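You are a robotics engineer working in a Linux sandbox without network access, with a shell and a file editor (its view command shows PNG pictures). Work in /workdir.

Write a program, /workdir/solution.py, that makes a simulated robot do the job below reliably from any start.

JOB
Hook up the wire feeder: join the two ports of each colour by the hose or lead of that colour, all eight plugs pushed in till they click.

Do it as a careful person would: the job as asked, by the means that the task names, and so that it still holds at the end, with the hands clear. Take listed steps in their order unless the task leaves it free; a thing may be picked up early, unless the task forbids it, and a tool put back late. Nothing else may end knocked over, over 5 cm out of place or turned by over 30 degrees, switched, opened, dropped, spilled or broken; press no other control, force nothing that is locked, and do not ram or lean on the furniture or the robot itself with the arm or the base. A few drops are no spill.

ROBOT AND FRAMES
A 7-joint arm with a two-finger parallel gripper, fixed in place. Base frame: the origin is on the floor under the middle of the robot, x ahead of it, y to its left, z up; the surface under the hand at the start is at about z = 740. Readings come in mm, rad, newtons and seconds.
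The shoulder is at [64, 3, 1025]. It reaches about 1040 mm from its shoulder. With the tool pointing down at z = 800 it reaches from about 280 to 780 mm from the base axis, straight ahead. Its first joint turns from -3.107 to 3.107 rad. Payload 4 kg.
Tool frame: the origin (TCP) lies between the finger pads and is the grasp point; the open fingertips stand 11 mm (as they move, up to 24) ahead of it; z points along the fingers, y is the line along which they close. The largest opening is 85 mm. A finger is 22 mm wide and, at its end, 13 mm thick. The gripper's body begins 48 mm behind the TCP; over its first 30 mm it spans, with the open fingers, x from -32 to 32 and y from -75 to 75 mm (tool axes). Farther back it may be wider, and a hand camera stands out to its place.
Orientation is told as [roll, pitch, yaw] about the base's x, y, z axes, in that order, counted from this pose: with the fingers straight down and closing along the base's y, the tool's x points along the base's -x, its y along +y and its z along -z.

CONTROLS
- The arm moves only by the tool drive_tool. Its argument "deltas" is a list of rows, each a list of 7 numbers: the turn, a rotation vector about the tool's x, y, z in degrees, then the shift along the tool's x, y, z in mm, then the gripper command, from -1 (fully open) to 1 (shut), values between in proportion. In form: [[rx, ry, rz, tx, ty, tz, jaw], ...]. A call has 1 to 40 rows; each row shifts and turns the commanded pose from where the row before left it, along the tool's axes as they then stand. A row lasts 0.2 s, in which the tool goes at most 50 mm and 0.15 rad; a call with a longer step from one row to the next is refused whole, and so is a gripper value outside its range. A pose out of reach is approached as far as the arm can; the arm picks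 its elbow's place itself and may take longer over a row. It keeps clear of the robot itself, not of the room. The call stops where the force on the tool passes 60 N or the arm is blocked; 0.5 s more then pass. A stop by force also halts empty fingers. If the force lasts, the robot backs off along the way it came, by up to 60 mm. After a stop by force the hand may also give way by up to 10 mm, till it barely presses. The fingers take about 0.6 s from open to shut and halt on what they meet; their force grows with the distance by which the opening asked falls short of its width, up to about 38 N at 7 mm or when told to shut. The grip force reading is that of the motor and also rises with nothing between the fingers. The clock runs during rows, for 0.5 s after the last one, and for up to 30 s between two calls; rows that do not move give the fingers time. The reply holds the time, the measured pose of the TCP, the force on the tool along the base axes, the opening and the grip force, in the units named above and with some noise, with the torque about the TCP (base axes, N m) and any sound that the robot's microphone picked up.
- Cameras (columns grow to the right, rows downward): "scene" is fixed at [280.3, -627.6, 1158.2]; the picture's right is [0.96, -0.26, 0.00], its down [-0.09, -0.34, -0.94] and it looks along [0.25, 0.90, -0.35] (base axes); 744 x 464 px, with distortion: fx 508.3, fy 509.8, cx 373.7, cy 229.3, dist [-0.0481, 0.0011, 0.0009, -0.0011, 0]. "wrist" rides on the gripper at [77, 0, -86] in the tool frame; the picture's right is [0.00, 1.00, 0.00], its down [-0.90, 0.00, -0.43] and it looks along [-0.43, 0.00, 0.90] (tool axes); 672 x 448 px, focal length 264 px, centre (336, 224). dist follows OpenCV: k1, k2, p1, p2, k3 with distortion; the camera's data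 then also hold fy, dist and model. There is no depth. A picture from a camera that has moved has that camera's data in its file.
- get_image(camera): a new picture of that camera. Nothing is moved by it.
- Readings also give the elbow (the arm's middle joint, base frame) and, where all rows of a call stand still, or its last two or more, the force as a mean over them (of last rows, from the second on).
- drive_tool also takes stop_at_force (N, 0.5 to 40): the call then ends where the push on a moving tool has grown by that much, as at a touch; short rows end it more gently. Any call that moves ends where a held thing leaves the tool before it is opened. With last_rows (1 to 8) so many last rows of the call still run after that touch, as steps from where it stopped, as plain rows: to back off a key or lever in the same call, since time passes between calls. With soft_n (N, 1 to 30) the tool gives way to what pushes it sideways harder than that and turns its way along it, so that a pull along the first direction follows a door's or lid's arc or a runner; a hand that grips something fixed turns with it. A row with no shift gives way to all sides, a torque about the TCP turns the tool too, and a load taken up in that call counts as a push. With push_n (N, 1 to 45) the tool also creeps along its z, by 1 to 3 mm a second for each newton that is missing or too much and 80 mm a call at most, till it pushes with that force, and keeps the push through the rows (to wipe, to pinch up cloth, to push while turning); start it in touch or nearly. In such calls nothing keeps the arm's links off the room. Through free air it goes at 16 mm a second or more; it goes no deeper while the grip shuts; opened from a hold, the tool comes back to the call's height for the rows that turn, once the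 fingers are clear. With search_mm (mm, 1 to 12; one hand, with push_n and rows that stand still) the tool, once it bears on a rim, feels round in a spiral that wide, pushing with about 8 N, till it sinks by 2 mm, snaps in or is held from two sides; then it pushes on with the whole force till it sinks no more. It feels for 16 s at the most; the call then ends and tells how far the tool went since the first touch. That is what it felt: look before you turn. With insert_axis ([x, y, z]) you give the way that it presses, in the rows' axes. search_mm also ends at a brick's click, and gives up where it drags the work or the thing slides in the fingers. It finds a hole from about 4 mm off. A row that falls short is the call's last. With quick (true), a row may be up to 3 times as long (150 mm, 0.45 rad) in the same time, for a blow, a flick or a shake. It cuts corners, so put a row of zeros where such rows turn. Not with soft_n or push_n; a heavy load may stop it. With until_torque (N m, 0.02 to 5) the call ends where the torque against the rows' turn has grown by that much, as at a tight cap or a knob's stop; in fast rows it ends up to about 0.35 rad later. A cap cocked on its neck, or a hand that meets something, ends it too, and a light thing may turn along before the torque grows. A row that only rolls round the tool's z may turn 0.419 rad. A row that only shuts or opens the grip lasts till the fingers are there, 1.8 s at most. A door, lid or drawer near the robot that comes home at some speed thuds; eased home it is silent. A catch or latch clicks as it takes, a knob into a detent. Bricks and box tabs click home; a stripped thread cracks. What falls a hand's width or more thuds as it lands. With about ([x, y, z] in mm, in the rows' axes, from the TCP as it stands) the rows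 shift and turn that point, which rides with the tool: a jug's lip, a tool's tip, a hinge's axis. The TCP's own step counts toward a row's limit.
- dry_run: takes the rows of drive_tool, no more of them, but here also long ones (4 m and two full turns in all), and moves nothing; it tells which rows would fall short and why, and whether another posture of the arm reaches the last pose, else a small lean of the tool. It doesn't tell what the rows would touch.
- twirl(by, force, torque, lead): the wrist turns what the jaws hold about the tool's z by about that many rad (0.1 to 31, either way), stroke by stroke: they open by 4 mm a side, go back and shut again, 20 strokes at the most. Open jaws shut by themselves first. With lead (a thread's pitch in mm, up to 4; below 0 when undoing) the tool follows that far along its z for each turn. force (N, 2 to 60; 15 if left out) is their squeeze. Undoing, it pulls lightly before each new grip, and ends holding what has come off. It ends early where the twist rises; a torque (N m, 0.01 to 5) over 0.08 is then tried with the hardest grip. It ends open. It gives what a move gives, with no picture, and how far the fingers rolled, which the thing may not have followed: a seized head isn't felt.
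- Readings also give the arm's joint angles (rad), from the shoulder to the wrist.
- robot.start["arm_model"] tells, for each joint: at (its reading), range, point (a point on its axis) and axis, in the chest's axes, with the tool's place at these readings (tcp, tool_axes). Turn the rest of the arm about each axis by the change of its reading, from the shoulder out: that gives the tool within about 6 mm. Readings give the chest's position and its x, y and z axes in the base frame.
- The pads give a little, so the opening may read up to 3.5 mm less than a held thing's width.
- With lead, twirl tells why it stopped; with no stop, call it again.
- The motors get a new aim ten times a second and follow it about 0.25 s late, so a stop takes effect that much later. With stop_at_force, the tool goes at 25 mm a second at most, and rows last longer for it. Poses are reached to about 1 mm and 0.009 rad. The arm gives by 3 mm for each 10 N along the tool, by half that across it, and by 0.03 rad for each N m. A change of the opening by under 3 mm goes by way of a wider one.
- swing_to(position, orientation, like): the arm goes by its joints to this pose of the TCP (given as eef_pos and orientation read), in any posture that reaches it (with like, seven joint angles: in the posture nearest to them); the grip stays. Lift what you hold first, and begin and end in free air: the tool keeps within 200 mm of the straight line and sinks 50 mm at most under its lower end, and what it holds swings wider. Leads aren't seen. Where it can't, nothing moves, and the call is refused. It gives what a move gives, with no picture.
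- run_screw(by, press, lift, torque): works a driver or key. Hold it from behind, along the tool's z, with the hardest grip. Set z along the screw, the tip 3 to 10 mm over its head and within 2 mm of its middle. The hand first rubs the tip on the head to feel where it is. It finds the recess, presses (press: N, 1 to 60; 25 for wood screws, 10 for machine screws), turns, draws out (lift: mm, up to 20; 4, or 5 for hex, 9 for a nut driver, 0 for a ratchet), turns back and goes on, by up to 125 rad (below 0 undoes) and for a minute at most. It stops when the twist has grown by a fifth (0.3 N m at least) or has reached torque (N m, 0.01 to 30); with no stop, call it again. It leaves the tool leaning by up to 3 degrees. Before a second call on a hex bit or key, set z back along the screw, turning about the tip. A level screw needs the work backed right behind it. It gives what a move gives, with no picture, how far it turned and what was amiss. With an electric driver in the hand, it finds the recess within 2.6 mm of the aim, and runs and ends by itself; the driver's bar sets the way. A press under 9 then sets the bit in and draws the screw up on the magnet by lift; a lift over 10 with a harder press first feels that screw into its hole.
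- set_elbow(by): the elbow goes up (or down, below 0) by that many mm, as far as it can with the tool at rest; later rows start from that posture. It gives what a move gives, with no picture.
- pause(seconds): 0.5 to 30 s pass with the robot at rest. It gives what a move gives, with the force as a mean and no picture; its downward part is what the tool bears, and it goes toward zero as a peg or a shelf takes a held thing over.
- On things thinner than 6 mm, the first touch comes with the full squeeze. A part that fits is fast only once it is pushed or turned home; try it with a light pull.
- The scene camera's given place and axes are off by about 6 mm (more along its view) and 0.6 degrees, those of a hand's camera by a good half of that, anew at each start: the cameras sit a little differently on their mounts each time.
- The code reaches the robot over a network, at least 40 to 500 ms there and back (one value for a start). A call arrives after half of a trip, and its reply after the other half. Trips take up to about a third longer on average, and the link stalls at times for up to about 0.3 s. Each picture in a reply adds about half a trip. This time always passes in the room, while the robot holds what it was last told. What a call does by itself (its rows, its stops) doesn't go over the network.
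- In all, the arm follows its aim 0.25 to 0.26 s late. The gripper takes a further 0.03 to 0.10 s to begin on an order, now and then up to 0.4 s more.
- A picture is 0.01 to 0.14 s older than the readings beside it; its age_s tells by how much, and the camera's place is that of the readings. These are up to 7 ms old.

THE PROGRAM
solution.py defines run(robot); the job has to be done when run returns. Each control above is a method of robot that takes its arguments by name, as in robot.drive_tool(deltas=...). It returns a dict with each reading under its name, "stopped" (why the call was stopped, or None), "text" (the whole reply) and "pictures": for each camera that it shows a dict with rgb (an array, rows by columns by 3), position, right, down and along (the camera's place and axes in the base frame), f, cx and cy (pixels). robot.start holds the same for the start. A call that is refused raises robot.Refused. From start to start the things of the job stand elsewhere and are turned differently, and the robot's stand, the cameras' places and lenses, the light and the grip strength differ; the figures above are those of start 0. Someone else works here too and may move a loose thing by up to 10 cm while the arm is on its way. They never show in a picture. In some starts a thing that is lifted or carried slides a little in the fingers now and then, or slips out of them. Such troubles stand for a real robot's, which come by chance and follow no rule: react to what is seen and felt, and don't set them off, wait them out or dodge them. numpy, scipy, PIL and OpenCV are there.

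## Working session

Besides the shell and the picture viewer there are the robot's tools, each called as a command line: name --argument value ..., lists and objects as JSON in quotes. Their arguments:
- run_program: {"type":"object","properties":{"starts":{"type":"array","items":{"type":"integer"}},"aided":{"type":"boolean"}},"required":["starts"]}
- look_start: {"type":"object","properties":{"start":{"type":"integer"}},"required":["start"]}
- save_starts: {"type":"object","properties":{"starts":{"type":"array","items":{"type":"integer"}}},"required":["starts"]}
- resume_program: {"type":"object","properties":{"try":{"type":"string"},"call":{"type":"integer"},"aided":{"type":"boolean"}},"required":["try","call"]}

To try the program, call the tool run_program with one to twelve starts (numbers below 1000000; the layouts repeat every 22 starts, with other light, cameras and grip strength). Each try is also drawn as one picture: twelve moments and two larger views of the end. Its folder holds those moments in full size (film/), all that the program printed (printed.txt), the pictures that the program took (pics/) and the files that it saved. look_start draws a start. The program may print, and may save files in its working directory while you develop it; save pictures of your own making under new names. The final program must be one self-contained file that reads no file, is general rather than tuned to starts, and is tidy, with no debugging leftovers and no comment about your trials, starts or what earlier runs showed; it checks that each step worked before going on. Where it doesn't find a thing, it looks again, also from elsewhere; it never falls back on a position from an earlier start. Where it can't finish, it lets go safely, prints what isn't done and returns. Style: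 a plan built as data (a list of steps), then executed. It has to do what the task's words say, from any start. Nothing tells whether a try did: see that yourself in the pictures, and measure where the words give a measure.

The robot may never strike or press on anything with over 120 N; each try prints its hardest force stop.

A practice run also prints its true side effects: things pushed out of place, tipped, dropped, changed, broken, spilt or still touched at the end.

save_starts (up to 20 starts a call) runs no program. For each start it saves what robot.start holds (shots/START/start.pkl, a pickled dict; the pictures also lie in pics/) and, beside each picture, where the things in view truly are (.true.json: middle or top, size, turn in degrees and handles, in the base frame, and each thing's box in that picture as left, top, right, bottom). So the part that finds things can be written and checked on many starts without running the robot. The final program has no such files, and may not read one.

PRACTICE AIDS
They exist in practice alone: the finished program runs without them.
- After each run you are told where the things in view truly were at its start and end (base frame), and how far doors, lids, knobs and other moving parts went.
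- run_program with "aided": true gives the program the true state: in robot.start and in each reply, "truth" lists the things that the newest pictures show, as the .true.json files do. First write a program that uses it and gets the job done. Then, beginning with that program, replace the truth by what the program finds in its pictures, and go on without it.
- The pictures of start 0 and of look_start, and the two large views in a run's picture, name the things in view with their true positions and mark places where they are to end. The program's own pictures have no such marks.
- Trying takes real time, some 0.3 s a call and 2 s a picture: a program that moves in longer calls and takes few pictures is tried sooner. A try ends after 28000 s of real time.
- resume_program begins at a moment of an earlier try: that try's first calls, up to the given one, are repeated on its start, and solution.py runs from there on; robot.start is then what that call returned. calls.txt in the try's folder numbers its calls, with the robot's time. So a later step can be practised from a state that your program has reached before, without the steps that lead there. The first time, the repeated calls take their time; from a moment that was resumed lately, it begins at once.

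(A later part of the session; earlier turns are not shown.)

```bash
cd /workdir && ls && wc -l src/*.py && cat build.sh && cat src/55_planner.py
```

```text
build.sh
dev
mont.py
pics
runs
shots
solution.py
src
start0
v
   67 src/00_head.py
  193 src/10_arm.py
   76 src/20_view.py
  147 src/30_panel.py
   99 src/40_plug.py
  173 src/50_chart.py
  321 src/55_planner.py
  450 src/60_job.py
   50 src/70_plan.py
 1576 total
#!/bin/bash
cd /workdir
if [ "$1" = final ]; then cat src/*.py > solution.py; else cat src/*.py dev/rec.py dev/harness.py $1 > solution.py; fi
python3 -c "import ast;ast.parse(open('solution.py').read())"; date
# -------------------------------------------------------------------- choosing the next move

PLUG_OPENING = 28.0
HOSE_OPENING = 22.0
HOVER = 55.0 * UP
TILTS = (12.0, 22.0, 5.0, 30.0)
RAKE_TILT = 20.0
# How far from its port a hose is pinched at least; and at least, to lift an end of it back over the bench's edge.
NEAR_PINCH = 150.0
FAR_PINCH = 232.0
STEEPEST_GOOD_TILT = 25.0
# Where it is cramped the hand stands off to the left or right: how far, how much wider it opens, its roll and tilt.
STANCES = [(aside, wider, 0.0, tilt) for aside, wider in ((0, 0), (4, -2), (-4, -2), (17, 30), (-17, 30))
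           for tilt in TILTS]
LEANING_STANCES = [(17 * side, 30, -8.0 * side, tilt) for side in (1, -1) for tilt in (12.0, 5.0)]
# The costs of moves are reckoned in mm of detour.
INWARD_COST = 100.0
PERCH_COST = 120.0
CRAMPED_COST = 200.0
TANGLE_COST = 250.0
LOOSEN_COST = 450.0
SHOVE_COST = 550.0
LOOP_COST = 700.0
RETRY_COST = 200.0

Grip = namedtuple("Grip", "pose width")
Move = namedtuple("Move", "cost action at arguments goal", defaults=(None,))


def cheapest(moves):
    return min(moves, key=lambda move: move.cost, default=None)


def footprint(grip):
    """The patch of the bench under and between the open fingers."""
    pose, half = grip.pose, grip.width / 2 + 12
    marks = grid((-11, 0, 11), np.linspace(-half, half, 13))
    return pose.at + 18 * pose.axes[:, 2] + marks @ np.array([heading(pose.yaw), heading(pose.yaw + 90)])


def on_bench(panel, pose, width):
    """The grip that has a pose's place between the fingers and their tips on the bench."""
    axes = pose.axes
    rise = panel.bench_z + lowest_corner(axes, width) - pose.at[2]
    return Grip(pose.shifted(axes[:, 2] * rise / axes[2, 2]), width)


class Planner:
    """Chooses grips and moves from a chart of the bench and from the moves that were tried before."""

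    def __init__(self, arm, chart, tried):
        self.arm, self.chart, self.panel, self.tried = arm, chart, chart.panel, tried

    def repeats(self, action, at, within=30.0):
        return sum(name == action and distance(place, at) < within for name, place in self.tried)

    def move(self, cost, action, at, *arguments, goal=None):
        return Move(cost + RETRY_COST * self.repeats(action, at), action, at, arguments, goal)

    def next_move(self, colour):
        """The best move toward getting a plug of a lead in, or None."""
        moves = self.takes(self.chart.plugs[colour])
        if all(move.cost > LOOSEN_COST for move in moves):
            moves += self.loosenings(colour)
        return cheapest(moves)

    def catch_up(self, colours):
        """The best easy move for leads that had to be passed over and may have come free, or None."""
        moves = self.takes(plug for colour in colours for plug in self.chart.plugs[colour])
        return cheapest(move for move in moves if move.cost < LOOSEN_COST)

    def rescue(self, colour):
        """The best move to keep a loose lead at the bench's edge from sliding off, or None.

        It is drawn in by its hose, or plugged in at one end if it will then lie out of the others' way.
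        """
        def out_of_the_way(plug):
            port, cost = self.port_for(plug)
            return cost < INWARD_COST and not self.chart.crossed(colour, plug.at, port.at)

        panel, brink = self.panel, self.chart.brink(colour)
        if brink is None or panel.ports_of(colour, [True]):
            return None
        end = min(self.chart.plugs[colour] + self.chart.spots(colour), default=None,
                  key=lambda part: distance(part.at, brink))
        moves = self.shifts(colour, end)
        if all(panel.ports_of(port.colour, [True]) for port in panel.ports_within(colour)):
            moves += self.takes(filter(out_of_the_way, self.chart.plugs[colour]))
        return cheapest(moves)

    # Grips.

    def can_set_down(self, grip, room=2.0):
        return (self.arm.reaches(grip.pose) and self.arm.reaches(grip.pose.shifted(HOVER))
                and self.panel.clearance(grip.pose, grip.width) > room)

    def grips(self, at, yaw, opening, stances=STANCES):
        """The grips on something on the bench, with the hand along a yaw, for which it has reach and room."""
        for aside, wider, roll, tilt in stances:
            pose = Pose(at + aside * heading(yaw + 90), self.arm.wound(at, yaw), tilt, roll)
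            grip = on_bench(self.panel, pose, opening + wider)
            if self.can_set_down(grip):
                yield grip

    def plug_grips(self, plug):
        """The grips on a plug, the best first."""
        return sorted(self.grips(plug.at, plug.yaw, PLUG_OPENING, STANCES + LEANING_STANCES), key=self.flaws)

    def flaws(self, grip):
        """Whether a grip has only the fingers' corners on the plug, and whether it nearly grazes the panel."""
        return grip.pose.tilt > STEEPEST_GOOD_TILT, self.panel.clearance(*grip) < 5.0

    def in_loop(self, at):
        """Tells whether a place is within the loop of a connected lead, where the fingers may hook it."""
        return self.chart.read(self.chart.loops, at)[0] > 0.5

    def free_grip(self, colour, grips):
        """The first of these grips whose fingers come down on the bare bench, or None."""
        return next((grip for grip in grips if self.chart.gaps(colour, footprint(grip))[0] > 2.5), None)

    def plug_grip(self, plug):
        """A grip on a plug, or None; and whether its fingers will perch on another hose."""
        grips = self.plug_grips(plug)
        grip = self.free_grip(plug.colour, grips)
        if grip:
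            return grip, False
        return next((grip for grip in grips if grip.width <= PLUG_OPENING
                     and self.chart.gaps(plug.colour, footprint(grip))[1] > 2.5), None), True

    def bare_place(self, plug, tilt):
        """The nearest place on the bare bench to set down a plug, held with that tilt, and grip it anew; or None."""
        seated = self.panel.ports_of(plug.colour, [True])
        steps = np.arange(-80.0, 81.0, 8.0)
        for by in sorted(grid(steps, steps, [0.0]), key=np.linalg.norm):
            at = at_height(plug.at + by, self.chart.z)
            grips = [on_bench(self.panel, Pose(at, plug.yaw, each), PLUG_OPENING) for each in (tilt, TILTS[0])]
            if (all(distance(at, port.at) < distance(plug.at, port.at) + 5 for port in seated)
                    and self.chart.read(self.chart.inland, at)[0] > 35
                    and all(self.chart.gaps(plug.colour, footprint(grip))[0] > 10 and self.can_set_down(grip, 5.0)
                            for grip in grips)):
                return at
        return None

    # Taking a plug to its port.

    def resting_place(self, port, side, length, radius=145.0, bend=90.0):
        """Where a lead runs, that far from its plug in a port, when it bends to one side and then goes straight."""
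        turn = min(np.radians(bend), max(0.0, length - BOOT_END) / radius)
        straight = max(0.0, length - BOOT_END - radius * turn)
        s = self.panel.s(port.at) + side * (radius * (1 - np.cos(turn)) + straight * np.sin(turn))
        d = SEATED_D + BOOT_END + radius * np.sin(turn) + straight * np.cos(turn)
        at = self.panel.place(s, d, self.panel.bench_z + HOSE_RADIUS)
        return Spot(at, self.panel.yaw + 180 - side * np.degrees(turn))

    def open_side(self, colour):
        """For a lead that is in one port, the way along the panel to its other port."""
        (taken,), (empty,) = (self.panel.ports_of(colour, [state]) for state in (True, False))
        return np.sign(self.panel.s(empty.at) - self.panel.s(taken.at))

    def port_for(self, plug):
        """The port for a plug, and its cost. A lead is better pulled than pushed, and left lying to the outside."""
        panel, ports = self.panel, self.panel.ports_of(plug.colour, [False])
        if len(ports) == 1:
            return ports[0], 0.0
        ends = [other.at for other in self.chart.plugs[plug.colour] if other is not plug]
        tail = panel.s(ends[0] if ends else plug.at - LEAD_LENGTH[plug.colour] * heading(plug.yaw))
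        side = 1 if tail > panel.s(plug.at) else -1
        port = ports[0] if side > 0 else ports[1]
        rest = panel.s(self.resting_place(port, side, LEAD_LENGTH[plug.colour]).at)
        return port, 0.5 * max(0.0, side * (rest - tail)) + INWARD_COST * (panel.ends[0] < rest < panel.ends[1])

    def tangles(self, plug, port):
        """In how many ways a lead gets mixed up with others if this is the first plug of it to go in.

        It may be carried back over a lead that lies on it. An outer lead also swings straight out from the port
        and over the bench's edge, and there may be no room to pinch it and bring it back.
        """
        panel, colour = self.panel, plug.colour
        if panel.ports_of(colour, [True]):
            return 0
        pinch = Grip(Pose(port.at - (FAR_PINCH + 30) * panel.inward, panel.yaw, 0.0), HOSE_OPENING)
        return (bool(self.chart.lying_on(colour) & self.chart.crossed(colour, plug.at, port.at))
                + bool(panel.ports_within(colour) and not self.free_grip(colour, [pinch])))

    def shoves(self, plug, port):
        """Tells whether a lead's other plug would run head-on into a loose lead and send it to the bench's edge."""
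        plugs, push = self.chart.plugs, (plug.at - port.at) @ heading(plug.yaw)
        loose = [colour for colour in COLOURS if colour != plug.colour and not self.panel.ports_of(colour, [True])]
        offsets = [(other.at - tail.at) @ tail.axes for tail in plugs[plug.colour] if tail is not plug
                   for colour in loose for other in plugs[colour]]
        return any(0 < ahead < push + NOSE_END and abs(aside) < 25 for ahead, aside, _ in offsets)

    def winds_true(self, plug):
        """Tells whether the wrist can turn a plug to face the panel without putting a loop in its lead."""
        turn = self.arm.wound(plug.at, plug.yaw) - self.panel.yaw
        if self.panel.ports_of(plug.colour, [True]):
            return -60 < self.open_side(plug.colour) * turn < 190
        return abs(turn) < 170

    def takes(self, plugs):
        """Moves that take one of these plugs to a port."""
        moves = []
        for plug in plugs:
            (grip, perched), (port, cost) = self.plug_grip(plug), self.port_for(plug)
            if grip and self.winds_true(plug) and self.chart.read(self.chart.inland, plug.at)[0] > 15:
                cost += CRAMPED_COST * (grip.pose.roll != 0 or any(self.flaws(grip)))
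                cost += PERCH_COST * perched + TANGLE_COST * self.tangles(plug, port)
                cost += SHOVE_COST * self.shoves(plug, port) + LOOP_COST * self.in_loop(plug.at)
                moves.append(self.move(cost, "plug_in", plug.at, plug, port))
        return moves

    def depth_of(self, colour):
        """How far from the panel a lead lies."""
        return np.mean([self.panel.d(spot.at) for spot in self.chart.spots(colour)] or [0.0])

    # Moving a lead so that a plug of it can be taken.

    def loosenings(self, colour):
        def cost(plug):
            return self.port_for(plug)[1] + max(0.0, 3 * (distance(plug.at, self.arm.shoulder) - 750))

        plug = min(self.chart.plugs[colour], key=cost, default=None)
        return self.shifts(colour, plug) + (self.rakes(plug) if plug else [])

    def crowding(self, colour, place):
        """How bad a place is for a plug: near other leads, the bench's edge or the machines, out of reach, or tried."""
        grip = on_bench(self.panel, Pose(place.at, self.arm.wound(place.at, place.yaw), TILTS[0]), PLUG_OPENING)
        gap = self.chart.gaps(colour, footprint(grip))[0]
        cost = 4 * max(0.0, 25 - gap) + 10 * max(0.0, 8 - gap)
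        cost += 3 * max(0.0, 15 - self.chart.gaps(colour, place.at + NOSE_END * heading(place.yaw))[0])
        cost += 3 * max(0.0, 75 - self.chart.read(self.chart.inland, place.at)[0])
        cost += 4 * max(0.0, 35 - self.panel.clearance(*grip))
        cost += RETRY_COST * (self.repeats("plug_in", place.at) + self.repeats("lay", place.at, 20.0) / 2)
        return cost + 300 * (self.in_loop(place.at) or not self.arm.reaches(grip.pose.shifted(2 * HOVER)))

    def curves(self, port):
        """The ways in which a lead may lie from its port: cost, place of its end, radius and bend; the best first."""
        curves = []
        for radius, bend in grid(np.arange(80, 181, 20), (70, 90, 105, 120)):
            end = self.resting_place(port, self.open_side(port.colour), LEAD_LENGTH[port.colour], radius, bend)
            cost = self.crowding(port.colour, end) + 0.2 * abs(radius - 130) + abs(bend - 90)
            curves.append((cost, end, radius, bend))
        return sorted(curves, key=lambda entry: entry[0])[:12]

    def clearings(self, colour, end):
        """Places for the end of a loose lead, about parallel to the panel, and their costs; the best first."""
        parallel = self.panel.yaw + 90 * np.sign(wrap(end.yaw - self.panel.yaw))
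        turn = wrap(parallel - end.yaw)
        yaw = end.yaw + turn - np.clip(turn, -15, 15)
        places = []
        for along, across in grid(np.arange(-60, 161, 20), np.arange(-120, 121, 15)):
            place = Spot(end.at + along * heading(yaw) + across * heading(yaw + 90), yaw)
            if np.hypot(along, across) > 25:
                places.append((self.crowding(colour, place) + 0.2 * np.hypot(along, across) + max(0.0, -along), place))
        return sorted(places, key=lambda entry: entry[0])[:12]

    def shifts(self, colour, plug):
        """Moves that take a lead by its hose to a better place."""
        panel, seated = self.panel, self.panel.ports_of(colour, [True])
        least = NEAR_PINCH if plug or self.chart.brink(colour) is None else FAR_PINCH
        spots = [spot for spot in self.chart.spots(colour) if self.chart.read(self.chart.inland, spot.at)[0] > 25
                 and self.chart.gaps(colour, spot.at)[0] > 20
                 and all(distance(spot.at, port.at) > least for port in seated)]
        if not spots:
            return []
        if plug:
            end = Spot(plug.at, plug.yaw)
        elif seated:
            end = max(spots, key=lambda spot: distance(spot.at, seated[0].at))
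        else:
            end = min(spots, key=lambda spot: distance(spot.at, self.arm.shoulder))
        places, moves = self.curves(seated[0]) if seated else self.clearings(colour, end), []
        for spot, half in itertools.product(spots, (0, 180)):
            grip = self.free_grip(colour, self.grips(spot.at, spot.yaw + half, HOSE_OPENING))
            if not grip:
                continue
            tightness = max(0.0, 1 - self.chart.gaps(colour, footprint(grip))[0] / 15)
            for cost, place, *curve in places:
                at, turn = self.curved(seated[0], spot, plug, *curve) if seated else self.moved(spot, end, place)
                there = on_bench(panel, Pose(at, grip.pose.yaw + turn, grip.pose.tilt), HOSE_OPENING)
                if distance(at, spot.at) > 20 and self.can_set_down(there, 5.0):
                    cost += LOOSEN_COST + distance(spot.at, end.at) + abs(grip.width - HOSE_OPENING)
                    cost += CRAMPED_COST * tightness + PERCH_COST * (self.free_grip(colour, [there]) is None)
                    cost += LOOP_COST / 2 * (self.in_loop(spot.at) or self.in_loop(at))
                    moves.append(self.move(cost, "shift", spot.at, colour, spot, grip, there.pose, goal=place.at))
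        return moves

    def curved(self, port, spot, plug, *curve):
        """Where a spot of a lead goes, and how far it turns, to lie in a curve from its port."""
        length = chord = distance(spot.at, port.at) - SEATED_D
        onward = spot.at - port.at
        if plug:
            longest = chord * np.interp(chord, (130, 230), (1.1, 1.3))
            length = min(LEAD_LENGTH[port.colour] - distance(spot.at, plug.at), longest)
            onward = plug.at - spot.at if distance(spot.at, plug.at) < 150 else onward
        goal, away = self.resting_place(port, self.open_side(port.colour), length, *curve), self.panel.yaw + 180
        yaw = spot.yaw + 180 * (heading(spot.yaw) @ onward < 0)
        return goal.at, wrap(goal.yaw - away) - wrap(yaw - away)

    @staticmethod
    def moved(spot, end, place):
        """Where a spot of a lead goes, and how far it turns, for the lead's end to come to a place."""
        turn = place.yaw - end.yaw
        return place.at + Rotation.from_euler("z", turn, degrees=True).apply(spot.at - end.at), turn

    def rakes(self, plug):
        """Moves that draw a loose lead out from the panel with the shut fingers."""
        panel, moves = self.panel, []
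        if panel.d(plug.at) > 60:
            return []
        for at, thickness in [(plug.at, 14.0)] + [(spot.at, 8.0) for spot in self.chart.spots(plug.colour)]:
            for spare in (6.0, 3.0, 0.0):
                behind = at_height(at + (thickness + spare + 11) * panel.inward, panel.bench_z + 4)
                grip = on_bench(panel, Pose(behind, panel.yaw, RAKE_TILT), 0.0)
                if panel.d(at) < 70 and self.can_set_down(grip, 1.0):
                    cost = LOOSEN_COST + distance(at, plug.at) + 130 - 5 * spare
                    moves.append(self.move(cost, "rake", at, at, grip))
                    break
        return moves
```

```bash
cd /workdir && cat src/00_head.py src/70_plan.py
```

```text
"""Hook up the wire feeder: join the two ports of each colour by the lead of that colour.

Lengths are in mm, angles in degrees and forces in N. Places are in the robot's base frame,
or in the panel's: s along the row of ports, d out from its face, z up from the floor.
"""
import functools
import itertools
from collections import Counter, namedtuple

import cv2
import numpy as np
from scipy import ndimage
from scipy.optimize import least_squares
from scipy.spatial import KDTree
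from scipy.spatial.transform import Rotation

COLOURS = ("red", "green", "blue", "yellow")
UP = np.array([0.0, 0.0, 1.0])

# The equipment. A plug's place is the middle of its coloured barrel.
BENCH_Z = 740.0
PORT_HEIGHT = 40.0
BLOCK_HEIGHT = 86.0
RING_RADIUS = 20.0
BARREL_RADIUS = 9.0
BARREL_HALF = 13.0
BOOT_END = 24.0
NOSE_END = 34.0
HOSE_RADIUS = 3.5
SEATED_D = 21.0
LEAD_LENGTH = {"red": 320.0, "green": 320.0, "blue": 380.0, "yellow": 380.0}


class Trouble(Exception):
    """A step did not work out. It may be tried again after a new look."""


def unit(vector):
    return np.asarray(vector, float) / np.linalg.norm(vector)


def distance(a, b):
    return np.linalg.norm(a - b, axis=-1)


def wrap(angle):
    return (angle + 180.0) % 360.0 - 180.0


def heading(yaw):
    """The level unit vector of a yaw."""
    return np.array([np.cos(np.radians(yaw)), np.sin(np.radians(yaw)), 0.0])


def yaw_of(vector):
    return float(np.degrees(np.arctan2(vector[1], vector[0])))


def at_height(point, z):
    return np.array([point[0], point[1], z])


def grid(*axes):
    """All points that have their coordinates from these lists."""
    return np.array(list(itertools.product(*axes)), float)


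# ---------------------------------------------------------------------------------- the plan

Step = namedtuple("Step", "action arguments tries", defaults=((), 4))
ROUNDS = 3

OPENING = [Step(Job.turn_wrist_over), Step(Job.find_ports), Step(Job.rank_leads)]
CLOSING = [Step(Job.park)]


def plan(order):
    return ([Step(Job.clear_of_panel, (colour,), 2) for colour in order]
            + [Step(Job.connect, (colour,), 6) for colour in order]
            + [Step(Job.inspect)])


def execute(job, steps):
    """Does the steps in their order, each with a few tries. Gives the actions that did not work out.

    A fit that breaks down on a poor picture raises a ValueError, and is one more reason to look again.
    """
    failed = []
    for step in steps:
        for _ in range(step.tries):
            try:
                step.action(job, *step.arguments)
                break
            except (Trouble, job.robot.Refused, ValueError) as trouble:
                print("%s: %s" % (step.action.__name__, trouble))
                job.let_go()
        else:
            failed.append(step.action)
    return failed


def left_to_do(job, failed):
    left = ["a %s port has no plug" % port.colour for port in job.panel.ports if not port.taken]
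    return left + ["not all plugs were seen to be fully in"] * (Job.inspect in failed)


def run(robot):
    job = Job(robot)
    if any(execute(job, [step]) for step in OPENING):
        print("Not done: the ports and leads were not found, and no lead is hooked up.")
        return
    for _ in range(ROUNDS):
        left = left_to_do(job, execute(job, plan(job.order)))
        if not left:
            break
    execute(job, CLOSING)
    print("Not done: %s." % "; ".join(left) if left else "All eight plugs are in.")
```

```bash
cd /workdir && cat src/60_job.py
```

```text
# ----------------------------------------------------------------------------------- the job

# Where the hand camera stands to look: s, d, height over the bench, yaw from the panel's, tilt.
PORT_VIEWS = ((-60, 170, 160, -35, 27), (-170, 190, 190, 0, 27), (-230, 150, 140, 35, 30), (-20, 120, 190, 0, 5),
              (-30, 160, 160, 35, 27), (170, 130, 140, 0, 22), (200, 160, 160, -35, 27))
BENCH_VIEWS = tuple((s, 200, 320, 0, -8) for s in (-340, -150, 40, 230))
OUTER_VIEWS = ((420, 170, 300, 20, -8), (130, 270, 300, 0, -15), (-250, 270, 300, 0, -15), (-520, 170, 300, -20, -8))
SEAT_VIEWS = tuple((s, 165, 200, 0, 17) for s in (-195, -60, 60, 195))
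CAMERA_AT = np.array([77.0, 0.0, -86.0])

CARRY_HEIGHT = 65.0
CROSSING_HEIGHT = 100.0
SHIFT_HEIGHTS = (35.0, 95.0)
LOOSE_OPENING = 2 * BARREL_RADIUS + 4
# Where a plug lies in the tool's axes when it is gripped well, and the most that it may lie back and down.
GOOD_GRIP = np.array([-1.0, 0.0, 17.8])
MOST_BACK = 5.0
MOST_DOWN = 21.3
SNAG = 8.0
MOVES_PER_TRY = 6
RESCUES_PER_LEAD = 3


def good_grip(plug):
    """The pose in which the fingers have a level plug deep between them and stay off the panel as it goes in."""
    pose = Pose(plug.at, plug.yaw, TILTS[0])
    return pose.shifted(-pose.axes @ GOOD_GRIP)


class Job:
    """The steps of the job, and what the robot knows so far."""

    def __init__(self, robot):
        self.robot, self.arm = robot, Arm(robot)
        self.mount = np.zeros(7)
        self.panel = self.planner = self.held = self.order = None
        self.views, self.tried = [], []
        self.searches, self.rescues = 0, Counter()

    # Looking and getting about.

    def look(self):
        return View(self.robot.get_image(camera="wrist")["pictures"]["wrist"], self.mount, self.arm.opening)

    def look_from(self, s, d, height, yaw, tilt):
        """Looks with the camera at that place before the panel, or as near to it as the arm reaches."""
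        pose = Pose(self.panel.place(s, d, self.panel.bench_z + height), self.panel.yaw + yaw, tilt)
        pose = pose.shifted(-pose.axes @ CAMERA_AT)
        while not self.arm.reaches(pose) and distance(pose.at, HOME[0].at) > 50:
            pose = pose.shifted(10 * unit(HOME[0].at - pose.at))
        self.turn_wrist_over()
        self.travel(pose)
        return self.look()

    def look_along(self, stations):
        """Looks from a row of stations, beginning at its nearer end."""
        self.rise()
        self.arm.width = WIDE_OPEN
        return [self.look_from(*station) for station in sorted(stations, reverse=bool(self.panel.s(self.arm.at) > 0))]

    def travel(self, goal):
        """Takes the empty hand to a pose, over the leads and clear of the machines."""
        panel, arm = self.panel, self.arm
        start = arm.pose
        lowest = min(start.at[2], goal.at[2])
        if lowest > panel.bench_z + 70 and all(panel.clearance(start.towards(goal, share), arm.width) > 12
                                               for share in np.linspace(0, 1, 12)):
            return arm.go(goal)
        way = []
        for pose in (start, goal):
            over = pose._replace(at=at_height(pose.at, max(pose.at[2], panel.bench_z + 130)))
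            out = over.shifted(-max(0.0, 120 - panel.d(over.at)) * panel.inward)
            while not arm.reaches(out._replace(yaw=arm.wound(out.at, out.yaw))) and distance(out.at, HOME[0].at) > 250:
                out = out.shifted(10 * unit((HOME[0].at - out.at) * [1, 1, 0]))
            way.append((over if arm.reaches(over) else out, out))
        return arm.go(way[0][0], way[0][1], way[1][1], way[1][0], goal)

    def rise(self):
        """Lifts the hand out of what is on the bench, giving way to a hose that it hooks, and away from the panel."""
        arm, panel = self.arm, self.panel
        height = panel.bench_z + 100
        for _ in range(6):
            if arm.at[2] > height - 5 or arm.move(arm.pose._replace(at=at_height(arm.at, height)), step=5, guard=SNAG):
                break
            arm.move(arm.pose.shifted(15 * unit(arm.force + 0.01 * UP)), step=5, guard=SNAG)
        if arm.at[2] < height + 25 or panel.d(arm.at) < 80:
            up = arm.pose._replace(at=at_height(arm.at, max(arm.at[2], height)))
            arm.move(up, up.shifted(35 * UP - max(0.0, 100 - panel.d(up.at)) * panel.inward))

    def survey(self):
        """Charts the bench anew, unless nothing has been touched since the last time."""
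        if self.planner is None:
            self.views = []
            self.chart_from(BENCH_VIEWS)
        return self.planner

    def chart_from(self, stations):
        self.views += self.look_along(stations)
        self.check_ports(self.views)
        self.planner = Planner(self.arm, Chart(self.panel, self.views), self.tried)

    def check_ports(self, views):
        """Notes the plugs that have come out of their ports, and those that have stayed in after a failed push."""
        for port in self.panel.ports:
            if has_plug(views, self.panel, port) != port.taken:
                port.taken, self.planner = not port.taken, None
                print("A %s plug is %s its port." % (port.colour, "in" if port.taken else "out of"))

    # Gripping and carrying.

    def come_down(self, grip):
        """Lowers the fingers to a grip till they touch. Gives how far above the bench they stopped."""
        arm, pose = self.arm, grip.pose
        self.planner = None
        arm.go(pose.shifted(32 * UP), step=25)
        arm.settle(pose.shifted(32 * UP))
        if arm.move(pose.shifted(9 * UP), step=5, guard=4):
            arm.move(pose.shifted(-6 * UP), step=1.5, guard=2.5)
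        return arm.at[2] - pose.at[2]

    def close(self):
        """Shuts the fingers, with room under them for their swing."""
        arm = self.arm
        swing = lowest_corner(arm.axes, 2 * BARREL_RADIUS) - lowest_corner(arm.axes, arm.width)
        if swing > 1.0:
            arm.go(arm.pose.shifted(arm.axes[:, 2] * swing / arm.axes[2, 2]))
        arm.grip(0.0)

    def measure(self, plug):
        """Looks at a loose plug from one side and then from above. Gives it, and a grip on it."""
        arm, planner, lying = self.arm, self.planner, self.planner.chart.z
        grip = planner.plug_grip(plug)[0]
        sides = [grip.pose.shifted(HOVER + 40 * UP + side * 70 * heading(plug.yaw + 90)) for side in (-1, 1)]
        arm.width = grip.width
        self.travel(max(sides, key=lambda pose: (self.panel.clearance(pose, grip.width) > 10,
                                                 -distance(pose.at, arm.shoulder))))
        views = [self.look()]
        plug, share = fit_plug(views, plug, np.array([8.0, 8.0, 1.0, 12.0, 4.0]))
        if share > 0.4:
            grip = planner.plug_grip(plug)[0] or grip
            arm.width = grip.width
            arm.go(grip.pose.shifted(HOVER))
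            guess, start = plug._replace(at=at_height(plug.at, lying), pitch=0.0), [0, 0, plug.at[2] - lying, 0, 0]
            views.append(self.look())
            plug, share = fit_plug(views, guess, np.array([8.0, 8.0, 4.0, 12.0, 8.0]), start)
        if plug.at[2] < lying + 1.5 and abs(plug.pitch) < 3.5:
            plug = plug._replace(at=at_height(plug.at, lying), pitch=0.0)
        grip = planner.plug_grip(plug)[0]
        if share < 0.6 or not (grip and points_true(views[-1], plug) and planner.winds_true(plug)):
            raise Trouble("the %s plug does not lie as it was charted" % plug.colour)
        arm.width = grip.width
        return plug, grip

    def hold(self, plug):
        """Checks that the fingers have shut on a plug, which they push to their middle, and notes how it lies."""
        arm = self.arm
        offset, across = (plug.at - arm.at) @ arm.axes, heading(arm.yaw + 90) @ arm.axes
        self.held = Plug(plug.colour, offset - across * offset[1] / across[1], 0.0, plug.pitch - arm.tilt)
        if abs(arm.opening - 2 * BARREL_RADIUS) > 2.0:
            raise Trouble("the fingers do not hold the %s plug by its barrel" % plug.colour)

    def regrip(self, plug):
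        """Grips a plug anew, and well, while the bench or its port bears it."""
        self.arm.slide(good_grip(plug), LOOSE_OPENING)
        self.hold(plug)

    def take(self, plug):
        """Grips a loose plug. If only the fingertips get hold of it, it is set down and gripped anew."""
        arm, planner = self.arm, self.planner
        plug, grip = self.measure(plug)
        if self.come_down(grip) > 9 + plug.at[2] - planner.chart.z:
            raise Trouble("something is under the fingers beside the %s plug" % plug.colour)
        self.close()
        self.hold(plug)
        if self.held.at[2] > MOST_DOWN or arm.tilt > STEEPEST_GOOD_TILT:
            plug = self.in_hand()
            at = planner.bare_place(plug, self.holding(plug.at, plug.yaw).tilt)
            if at is not None:
                there = self.holding(at, plug.yaw)
                self.carry(arm.pose.shifted(12 * UP), there.shifted(12 * UP))
                arm.move(there, step=2.0, guard=4)
                self.regrip(self.in_hand()._replace(pitch=0.0))

    def in_hand(self):
        """The held plug in the base frame. It is kept in the tool's axes, with its pitch less the tool's tilt."""
        arm, held = self.arm, self.held
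        return Plug(held.colour, arm.at + arm.axes @ held.at, arm.yaw, held.pitch + arm.tilt)

    def check_grip(self):
        """Looks at how the plug sits in the fingers now, for it may have slid."""
        arm, view, guess = self.arm, self.look(), self.in_hand()
        spread = np.array([4.0, 0.5, 1.5, 1.5, 12.0])
        fits = [fit_plug([view], guess, spread)]
        if fits[0][1] < 0.8:
            fits += [fit_plug([view], guess, spread, [x, 0, 0, 0, pitch]) for x in (-5, 5) for pitch in (-20, 0, 20)]
        plug, share = max(fits, key=lambda fit: fit[1])
        self.held = Plug(plug.colour, (plug.at - arm.at) @ arm.axes * [1, 0, 1], 0.0, plug.pitch - arm.tilt)
        if share < 0.55 or abs(arm.opening - 2 * BARREL_RADIUS) > 2.0 or self.held.at[0] > BARREL_HALF - 2:
            raise Trouble("the %s plug does not sit well in the fingers" % guess.colour)

    def holding(self, at, yaw):
        """The pose that has the held plug at a place, as level as the hand may lean."""
        pose = Pose(at, yaw, float(np.clip(-self.held.pitch, 2.0, 36.0)))
        return pose.shifted(-pose.axes @ self.held.at)

    def carry(self, *way):
        """Goes slowly along the poses. If the hand or the lead snags, it goes back the way it came."""
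        arm, options = self.arm, {"step": 5.0, "turn": 3.0, "guard": SNAG}
        poses, held = [arm.pose, *arm.between(way, 4.5, 2.7)], arm.holds
        arrived = arm.move(*way, **options)
        if held and not arm.holds:
            raise Trouble("the lead has slipped out of the fingers")
        if not arrived:
            passed = int(np.argmin([distance(pose.at, arm.at) + abs(pose.yaw - arm.yaw) for pose in poses]))
            arm.move(*poses[passed::-1], **options)
            raise Trouble("the hand or the lead has snagged")

    def let_go(self):
        """Sets down whatever the fingers hold, opens them and lifts them clear."""
        arm, panel = self.arm, self.panel
        self.held = self.planner = None
        if panel is None:
            return
        if arm.holds:
            if arm.at[2] > panel.bench_z + 45 and panel.d(arm.at) < 90:
                arm.move(arm.pose.shifted((panel.d(arm.at) - 90) * panel.inward), step=5, guard=SNAG)
            arm.move(arm.pose._replace(at=at_height(arm.at, panel.bench_z + 20)), step=4, guard=3)
        if arm.width == 0.0:
            arm.grip(PLUG_OPENING)
        self.rise()

    # The moves.

    def short(self):
        """How far the held plug is from being seated."""
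        return self.panel.d(self.in_hand().at) - SEATED_D

    def ease(self):
        """Gives way to the force on the hand, by as much as the arm is sprung."""
        for _ in range(3):
            if np.linalg.norm(self.arm.force) > 5:
                self.arm.move(self.arm.pose.shifted(0.2 * self.arm.force))

    def press(self):
        """Pushes the held plug on till it bottoms in its port. Tells whether it clicked."""
        self.arm.move(self.arm.pose.shifted((self.short() + 16) * self.panel.inward), step=1.5, guard=24)
        clicked = self.arm.clicked
        self.ease()
        return clicked

    def push_home(self, port):
        """Pushes the held plug into a port. Tells whether it clicked or bears a pull; if not, it is drawn back."""
        arm, panel, inward = self.arm, self.panel, self.panel.inward
        seat = self.holding(seated_plug(panel, port).at, panel.yaw)
        if abs(self.held.pitch + seat.tilt) > 6:
            raise Trouble("the %s plug is askew in the fingers" % port.colour)
        if self.short() > 18:
            self.carry(seat.shifted(-23 * inward))
            arm.settle(seat.shifted(-23 * inward))
        arm.move(seat.shifted(7 * inward), step=2.0, guard=6)
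        if not arm.clicked and self.short() > 9:
            arm.note(self.robot.drive_tool(deltas=arm.still(3), push_n=20, search_mm=4,
                                           insert_axis=(inward @ arm.axes).tolist()))
        port.clicked = arm.clicked
        if self.short() < 9:
            if self.held.at[0] > MOST_BACK:
                self.ease()
                self.regrip(seated_plug(panel, port, self.short()))
            port.clicked |= self.press()
        if self.short() < 2.5 and (port.clicked or not arm.move(arm.pose.shifted(-8 * inward), step=0.8, guard=9)):
            return True
        self.ease()
        arm.move(arm.pose.shifted((self.short() - 32) * inward), step=4, guard=15)
        return False

    def release(self):
        self.held = None
        self.arm.grip(PLUG_OPENING)
        self.rise()

    def plug_in(self, plug, port):
        """Takes a plug to a port. It is turned late, so that the other end of its lead is not swung far out."""
        arm, panel = self.arm, self.panel
        self.take(plug)
        here = self.in_hand().at
        low, high = sorted((panel.s(here), panel.s(port.at)))
        crossing = any(other.taken and other.colour != port.colour and low - 20 < panel.s(other.at) < high + 20
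                       for other in panel.ports)
        height = panel.bench_z + (CROSSING_HEIGHT if crossing else CARRY_HEIGHT)
        over = panel.place(panel.s(port.at), 75, height)
        self.carry(arm.pose.shifted(12 * UP),
                   self.holding(panel.place(panel.s(here), max(panel.d(here), 75), height), arm.yaw),
                   self.holding(over - 10 * panel.inward, panel.yaw + np.clip(arm.yaw - panel.yaw, -65, 65)),
                   self.holding(over + 10 * panel.inward, panel.yaw),
                   self.holding(port.at - 55 * panel.inward, panel.yaw))
        for _ in range(3):
            self.check_grip()
            if self.push_home(port):
                port.taken = True
                self.release()
                if not port.clicked:
                    self.inspect()
                return
        raise Trouble("the %s plug does not go in" % port.colour)

    def reseat(self, port, proud):
        """Pushes home a plug that stands proud of its port."""
        plug = seated_plug(self.panel, port, proud)
        self.planner, self.arm.width = None, PLUG_OPENING
        self.travel(good_grip(plug).shifted(HOVER))
        self.carry(good_grip(plug))
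        self.close()
        self.hold(plug)
        self.press()
        self.release()

    def shift(self, colour, spot, grip, there):
        """Takes a hose between the fingers, carries it to another place and lays it down.

        A plug that is out of sight may hang over the bench's edge: then it is lifted as high as a seated plug lets it.
        """
        arm, panel = self.arm, self.panel
        tethers = [(port.at - spot.at) * [1, 1, 0] for port in panel.ports_of(colour, [True])]
        highest = np.interp(min(map(np.linalg.norm, tethers), default=np.inf), (170, 245), SHIFT_HEIGHTS)
        lift = (SHIFT_HEIGHTS[0] if self.planner.chart.plugs[colour] else highest) * UP
        arm.width = grip.width
        self.travel(grip.pose.shifted(HOVER))
        spots = Chart(panel, [self.look()]).spots(colour)
        near = min(spots, key=lambda other: distance(other.at, spot.at), default=None)
        if near is None or distance(near.at, spot.at) > 25:
            raise Trouble("the %s hose does not lie as it was charted" % colour)
        across = heading(grip.pose.yaw + 90)
        if self.come_down(grip._replace(pose=grip.pose.shifted((near.at - spot.at) @ across * across))) > 5:
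            raise Trouble("something is under the fingers beside the %s hose" % colour)
        self.close()
        if not 2.5 < arm.opening < 10:
            raise Trouble("the fingers do not hold the %s hose" % colour)
        slack = 0.2 * lift[2] * sum(map(unit, tethers))
        self.carry(arm.pose.shifted(lift + slack), there.shifted(lift), there.shifted(12 * UP))
        self.let_go()

    def rake(self, at, grip):
        """Puts the shut fingers behind a lead and draws it out from the panel."""
        arm, panel = self.arm, self.panel
        arm.width = grip.width
        self.travel(grip.pose.shifted(HOVER - 15 * panel.inward))
        if self.come_down(grip) > 5:
            raise Trouble("the fingers have no room behind the lead")
        start = arm.pose.shifted(1.2 * UP)
        self.carry(start, start.shifted(-max(50.0, 95 - panel.d(at)) * panel.inward))
        arm.go(arm.pose.shifted(12 * panel.inward + 10 * UP))
        self.rise()

    def make(self, move):
        """Makes a move, and notes where it was tried or, if it has laid a lead down, where to."""
        self.tried.append((move.action, move.at))
        getattr(self, move.action)(*move.arguments)
        if move.goal is not None:
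            self.tried[-1] = ("lay", move.goal)

    def keep_on_bench(self):
        """Sees to the loose leads that the others have pushed to the bench's edge."""
        for colour in COLOURS:
            move = self.rescues[colour] < RESCUES_PER_LEAD and self.survey().rescue(colour)
            if move:
                self.rescues[colour] += 1
                self.make(move)

    # The steps.

    def turn_wrist_over(self):
        """Turns the wrist over: at the start, and whenever it has flipped back on a way."""
        arm = self.arm
        if not arm.turned_over:
            if self.panel:
                self.rise()
                arm.move(arm.pose._replace(at=HOME[0].at))
            arm.swing(*STRAIGHT_WRIST)
            arm.swing(*HOME)

    def find_ports(self):
        """Finds the row of ports from afar, then measures it and the camera's mount from near by."""
        views, panel, aside = [], None, 25.0 * self.searches * (-1) ** self.searches
        self.mount, self.searches = np.zeros(7), self.searches + 1
        self.turn_wrist_over()
        for azimuth in (25, -15, 65, -55, 105):
            self.arm.go(Pose(at_height(460 * heading(azimuth), BENCH_Z + 270), azimuth - 5.0, 20.0))
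            views.append(self.look())
            panel = row_of(views)
            if panel and len(panel.ports) >= 6:
                break
        if not panel:
            raise Trouble("the ports are not in sight")
        self.panel, mount = panel, self.mount
        views += [self.look_from(s + aside, *rest) for s, *rest in PORT_VIEWS]
        for reaches in ((9.0, 5.0), (7.0, 4.0, 2.5)):
            panel, mount, misfit = calibrate(views, row_of(views) or panel, mount, reaches)
        if sorted(port.colour for port in panel.ports) != sorted(2 * COLOURS) or misfit > 0.6:
            raise Trouble("two ports of each colour are not clear in the pictures")
        self.panel, self.mount = panel, mount

    def rank_leads(self):
        """Leads with ports between those of another come first; otherwise those that lie nearer to the panel."""
        planner = self.survey()
        self.order = sorted(COLOURS, key=lambda each: (len(self.panel.ports_within(each)), planner.depth_of(each)))

    def clear_of_panel(self, colour):
        """Draws a lead out from the panel if it has to be, while no plugs stand in the way."""
        for _ in range(MOVES_PER_TRY):
            planner = self.survey()
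            plugs = planner.chart.plugs[colour]
            if not plugs or any(planner.plug_grips(plug) for plug in plugs):
                return
            move = planner.next_move(colour)
            if not move:
                return
            self.make(move)

    def connect(self, colour):
        """Sees to it that both plugs of a lead are in their ports."""
        for _ in range(MOVES_PER_TRY):
            if not self.panel.ports_of(colour, [False]):
                return
            self.keep_on_bench()
            move = self.survey().catch_up(self.order[:self.order.index(colour)]) or self.planner.next_move(colour)
            if not move:
                self.chart_from(OUTER_VIEWS)
                move = self.planner.next_move(colour)
            if not move:
                raise Trouble("there is no place to take hold of the %s lead" % colour)
            self.make(move)
        if self.panel.ports_of(colour, [False]):
            raise Trouble("the %s lead does not come to lie where its plug can be gripped" % colour)

    def inspect(self):
        """Looks whether each plug is still fully in, and pushes home those that stand proud."""
        panel, views = self.panel, self.look_along(SEAT_VIEWS)
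        self.check_ports(views)
        proud = {port: stands_proud(views, panel, port) for port in panel.ports if port.taken}
        for port in proud:
            if proud[port] > 1.0:
                self.reseat(port, proud[port])
        if max(proud.values(), default=0.0) > 2.0:
            raise Trouble("a plug stood proud of its port")

    def park(self):
        self.rise()
        self.travel(HOME[0])
```

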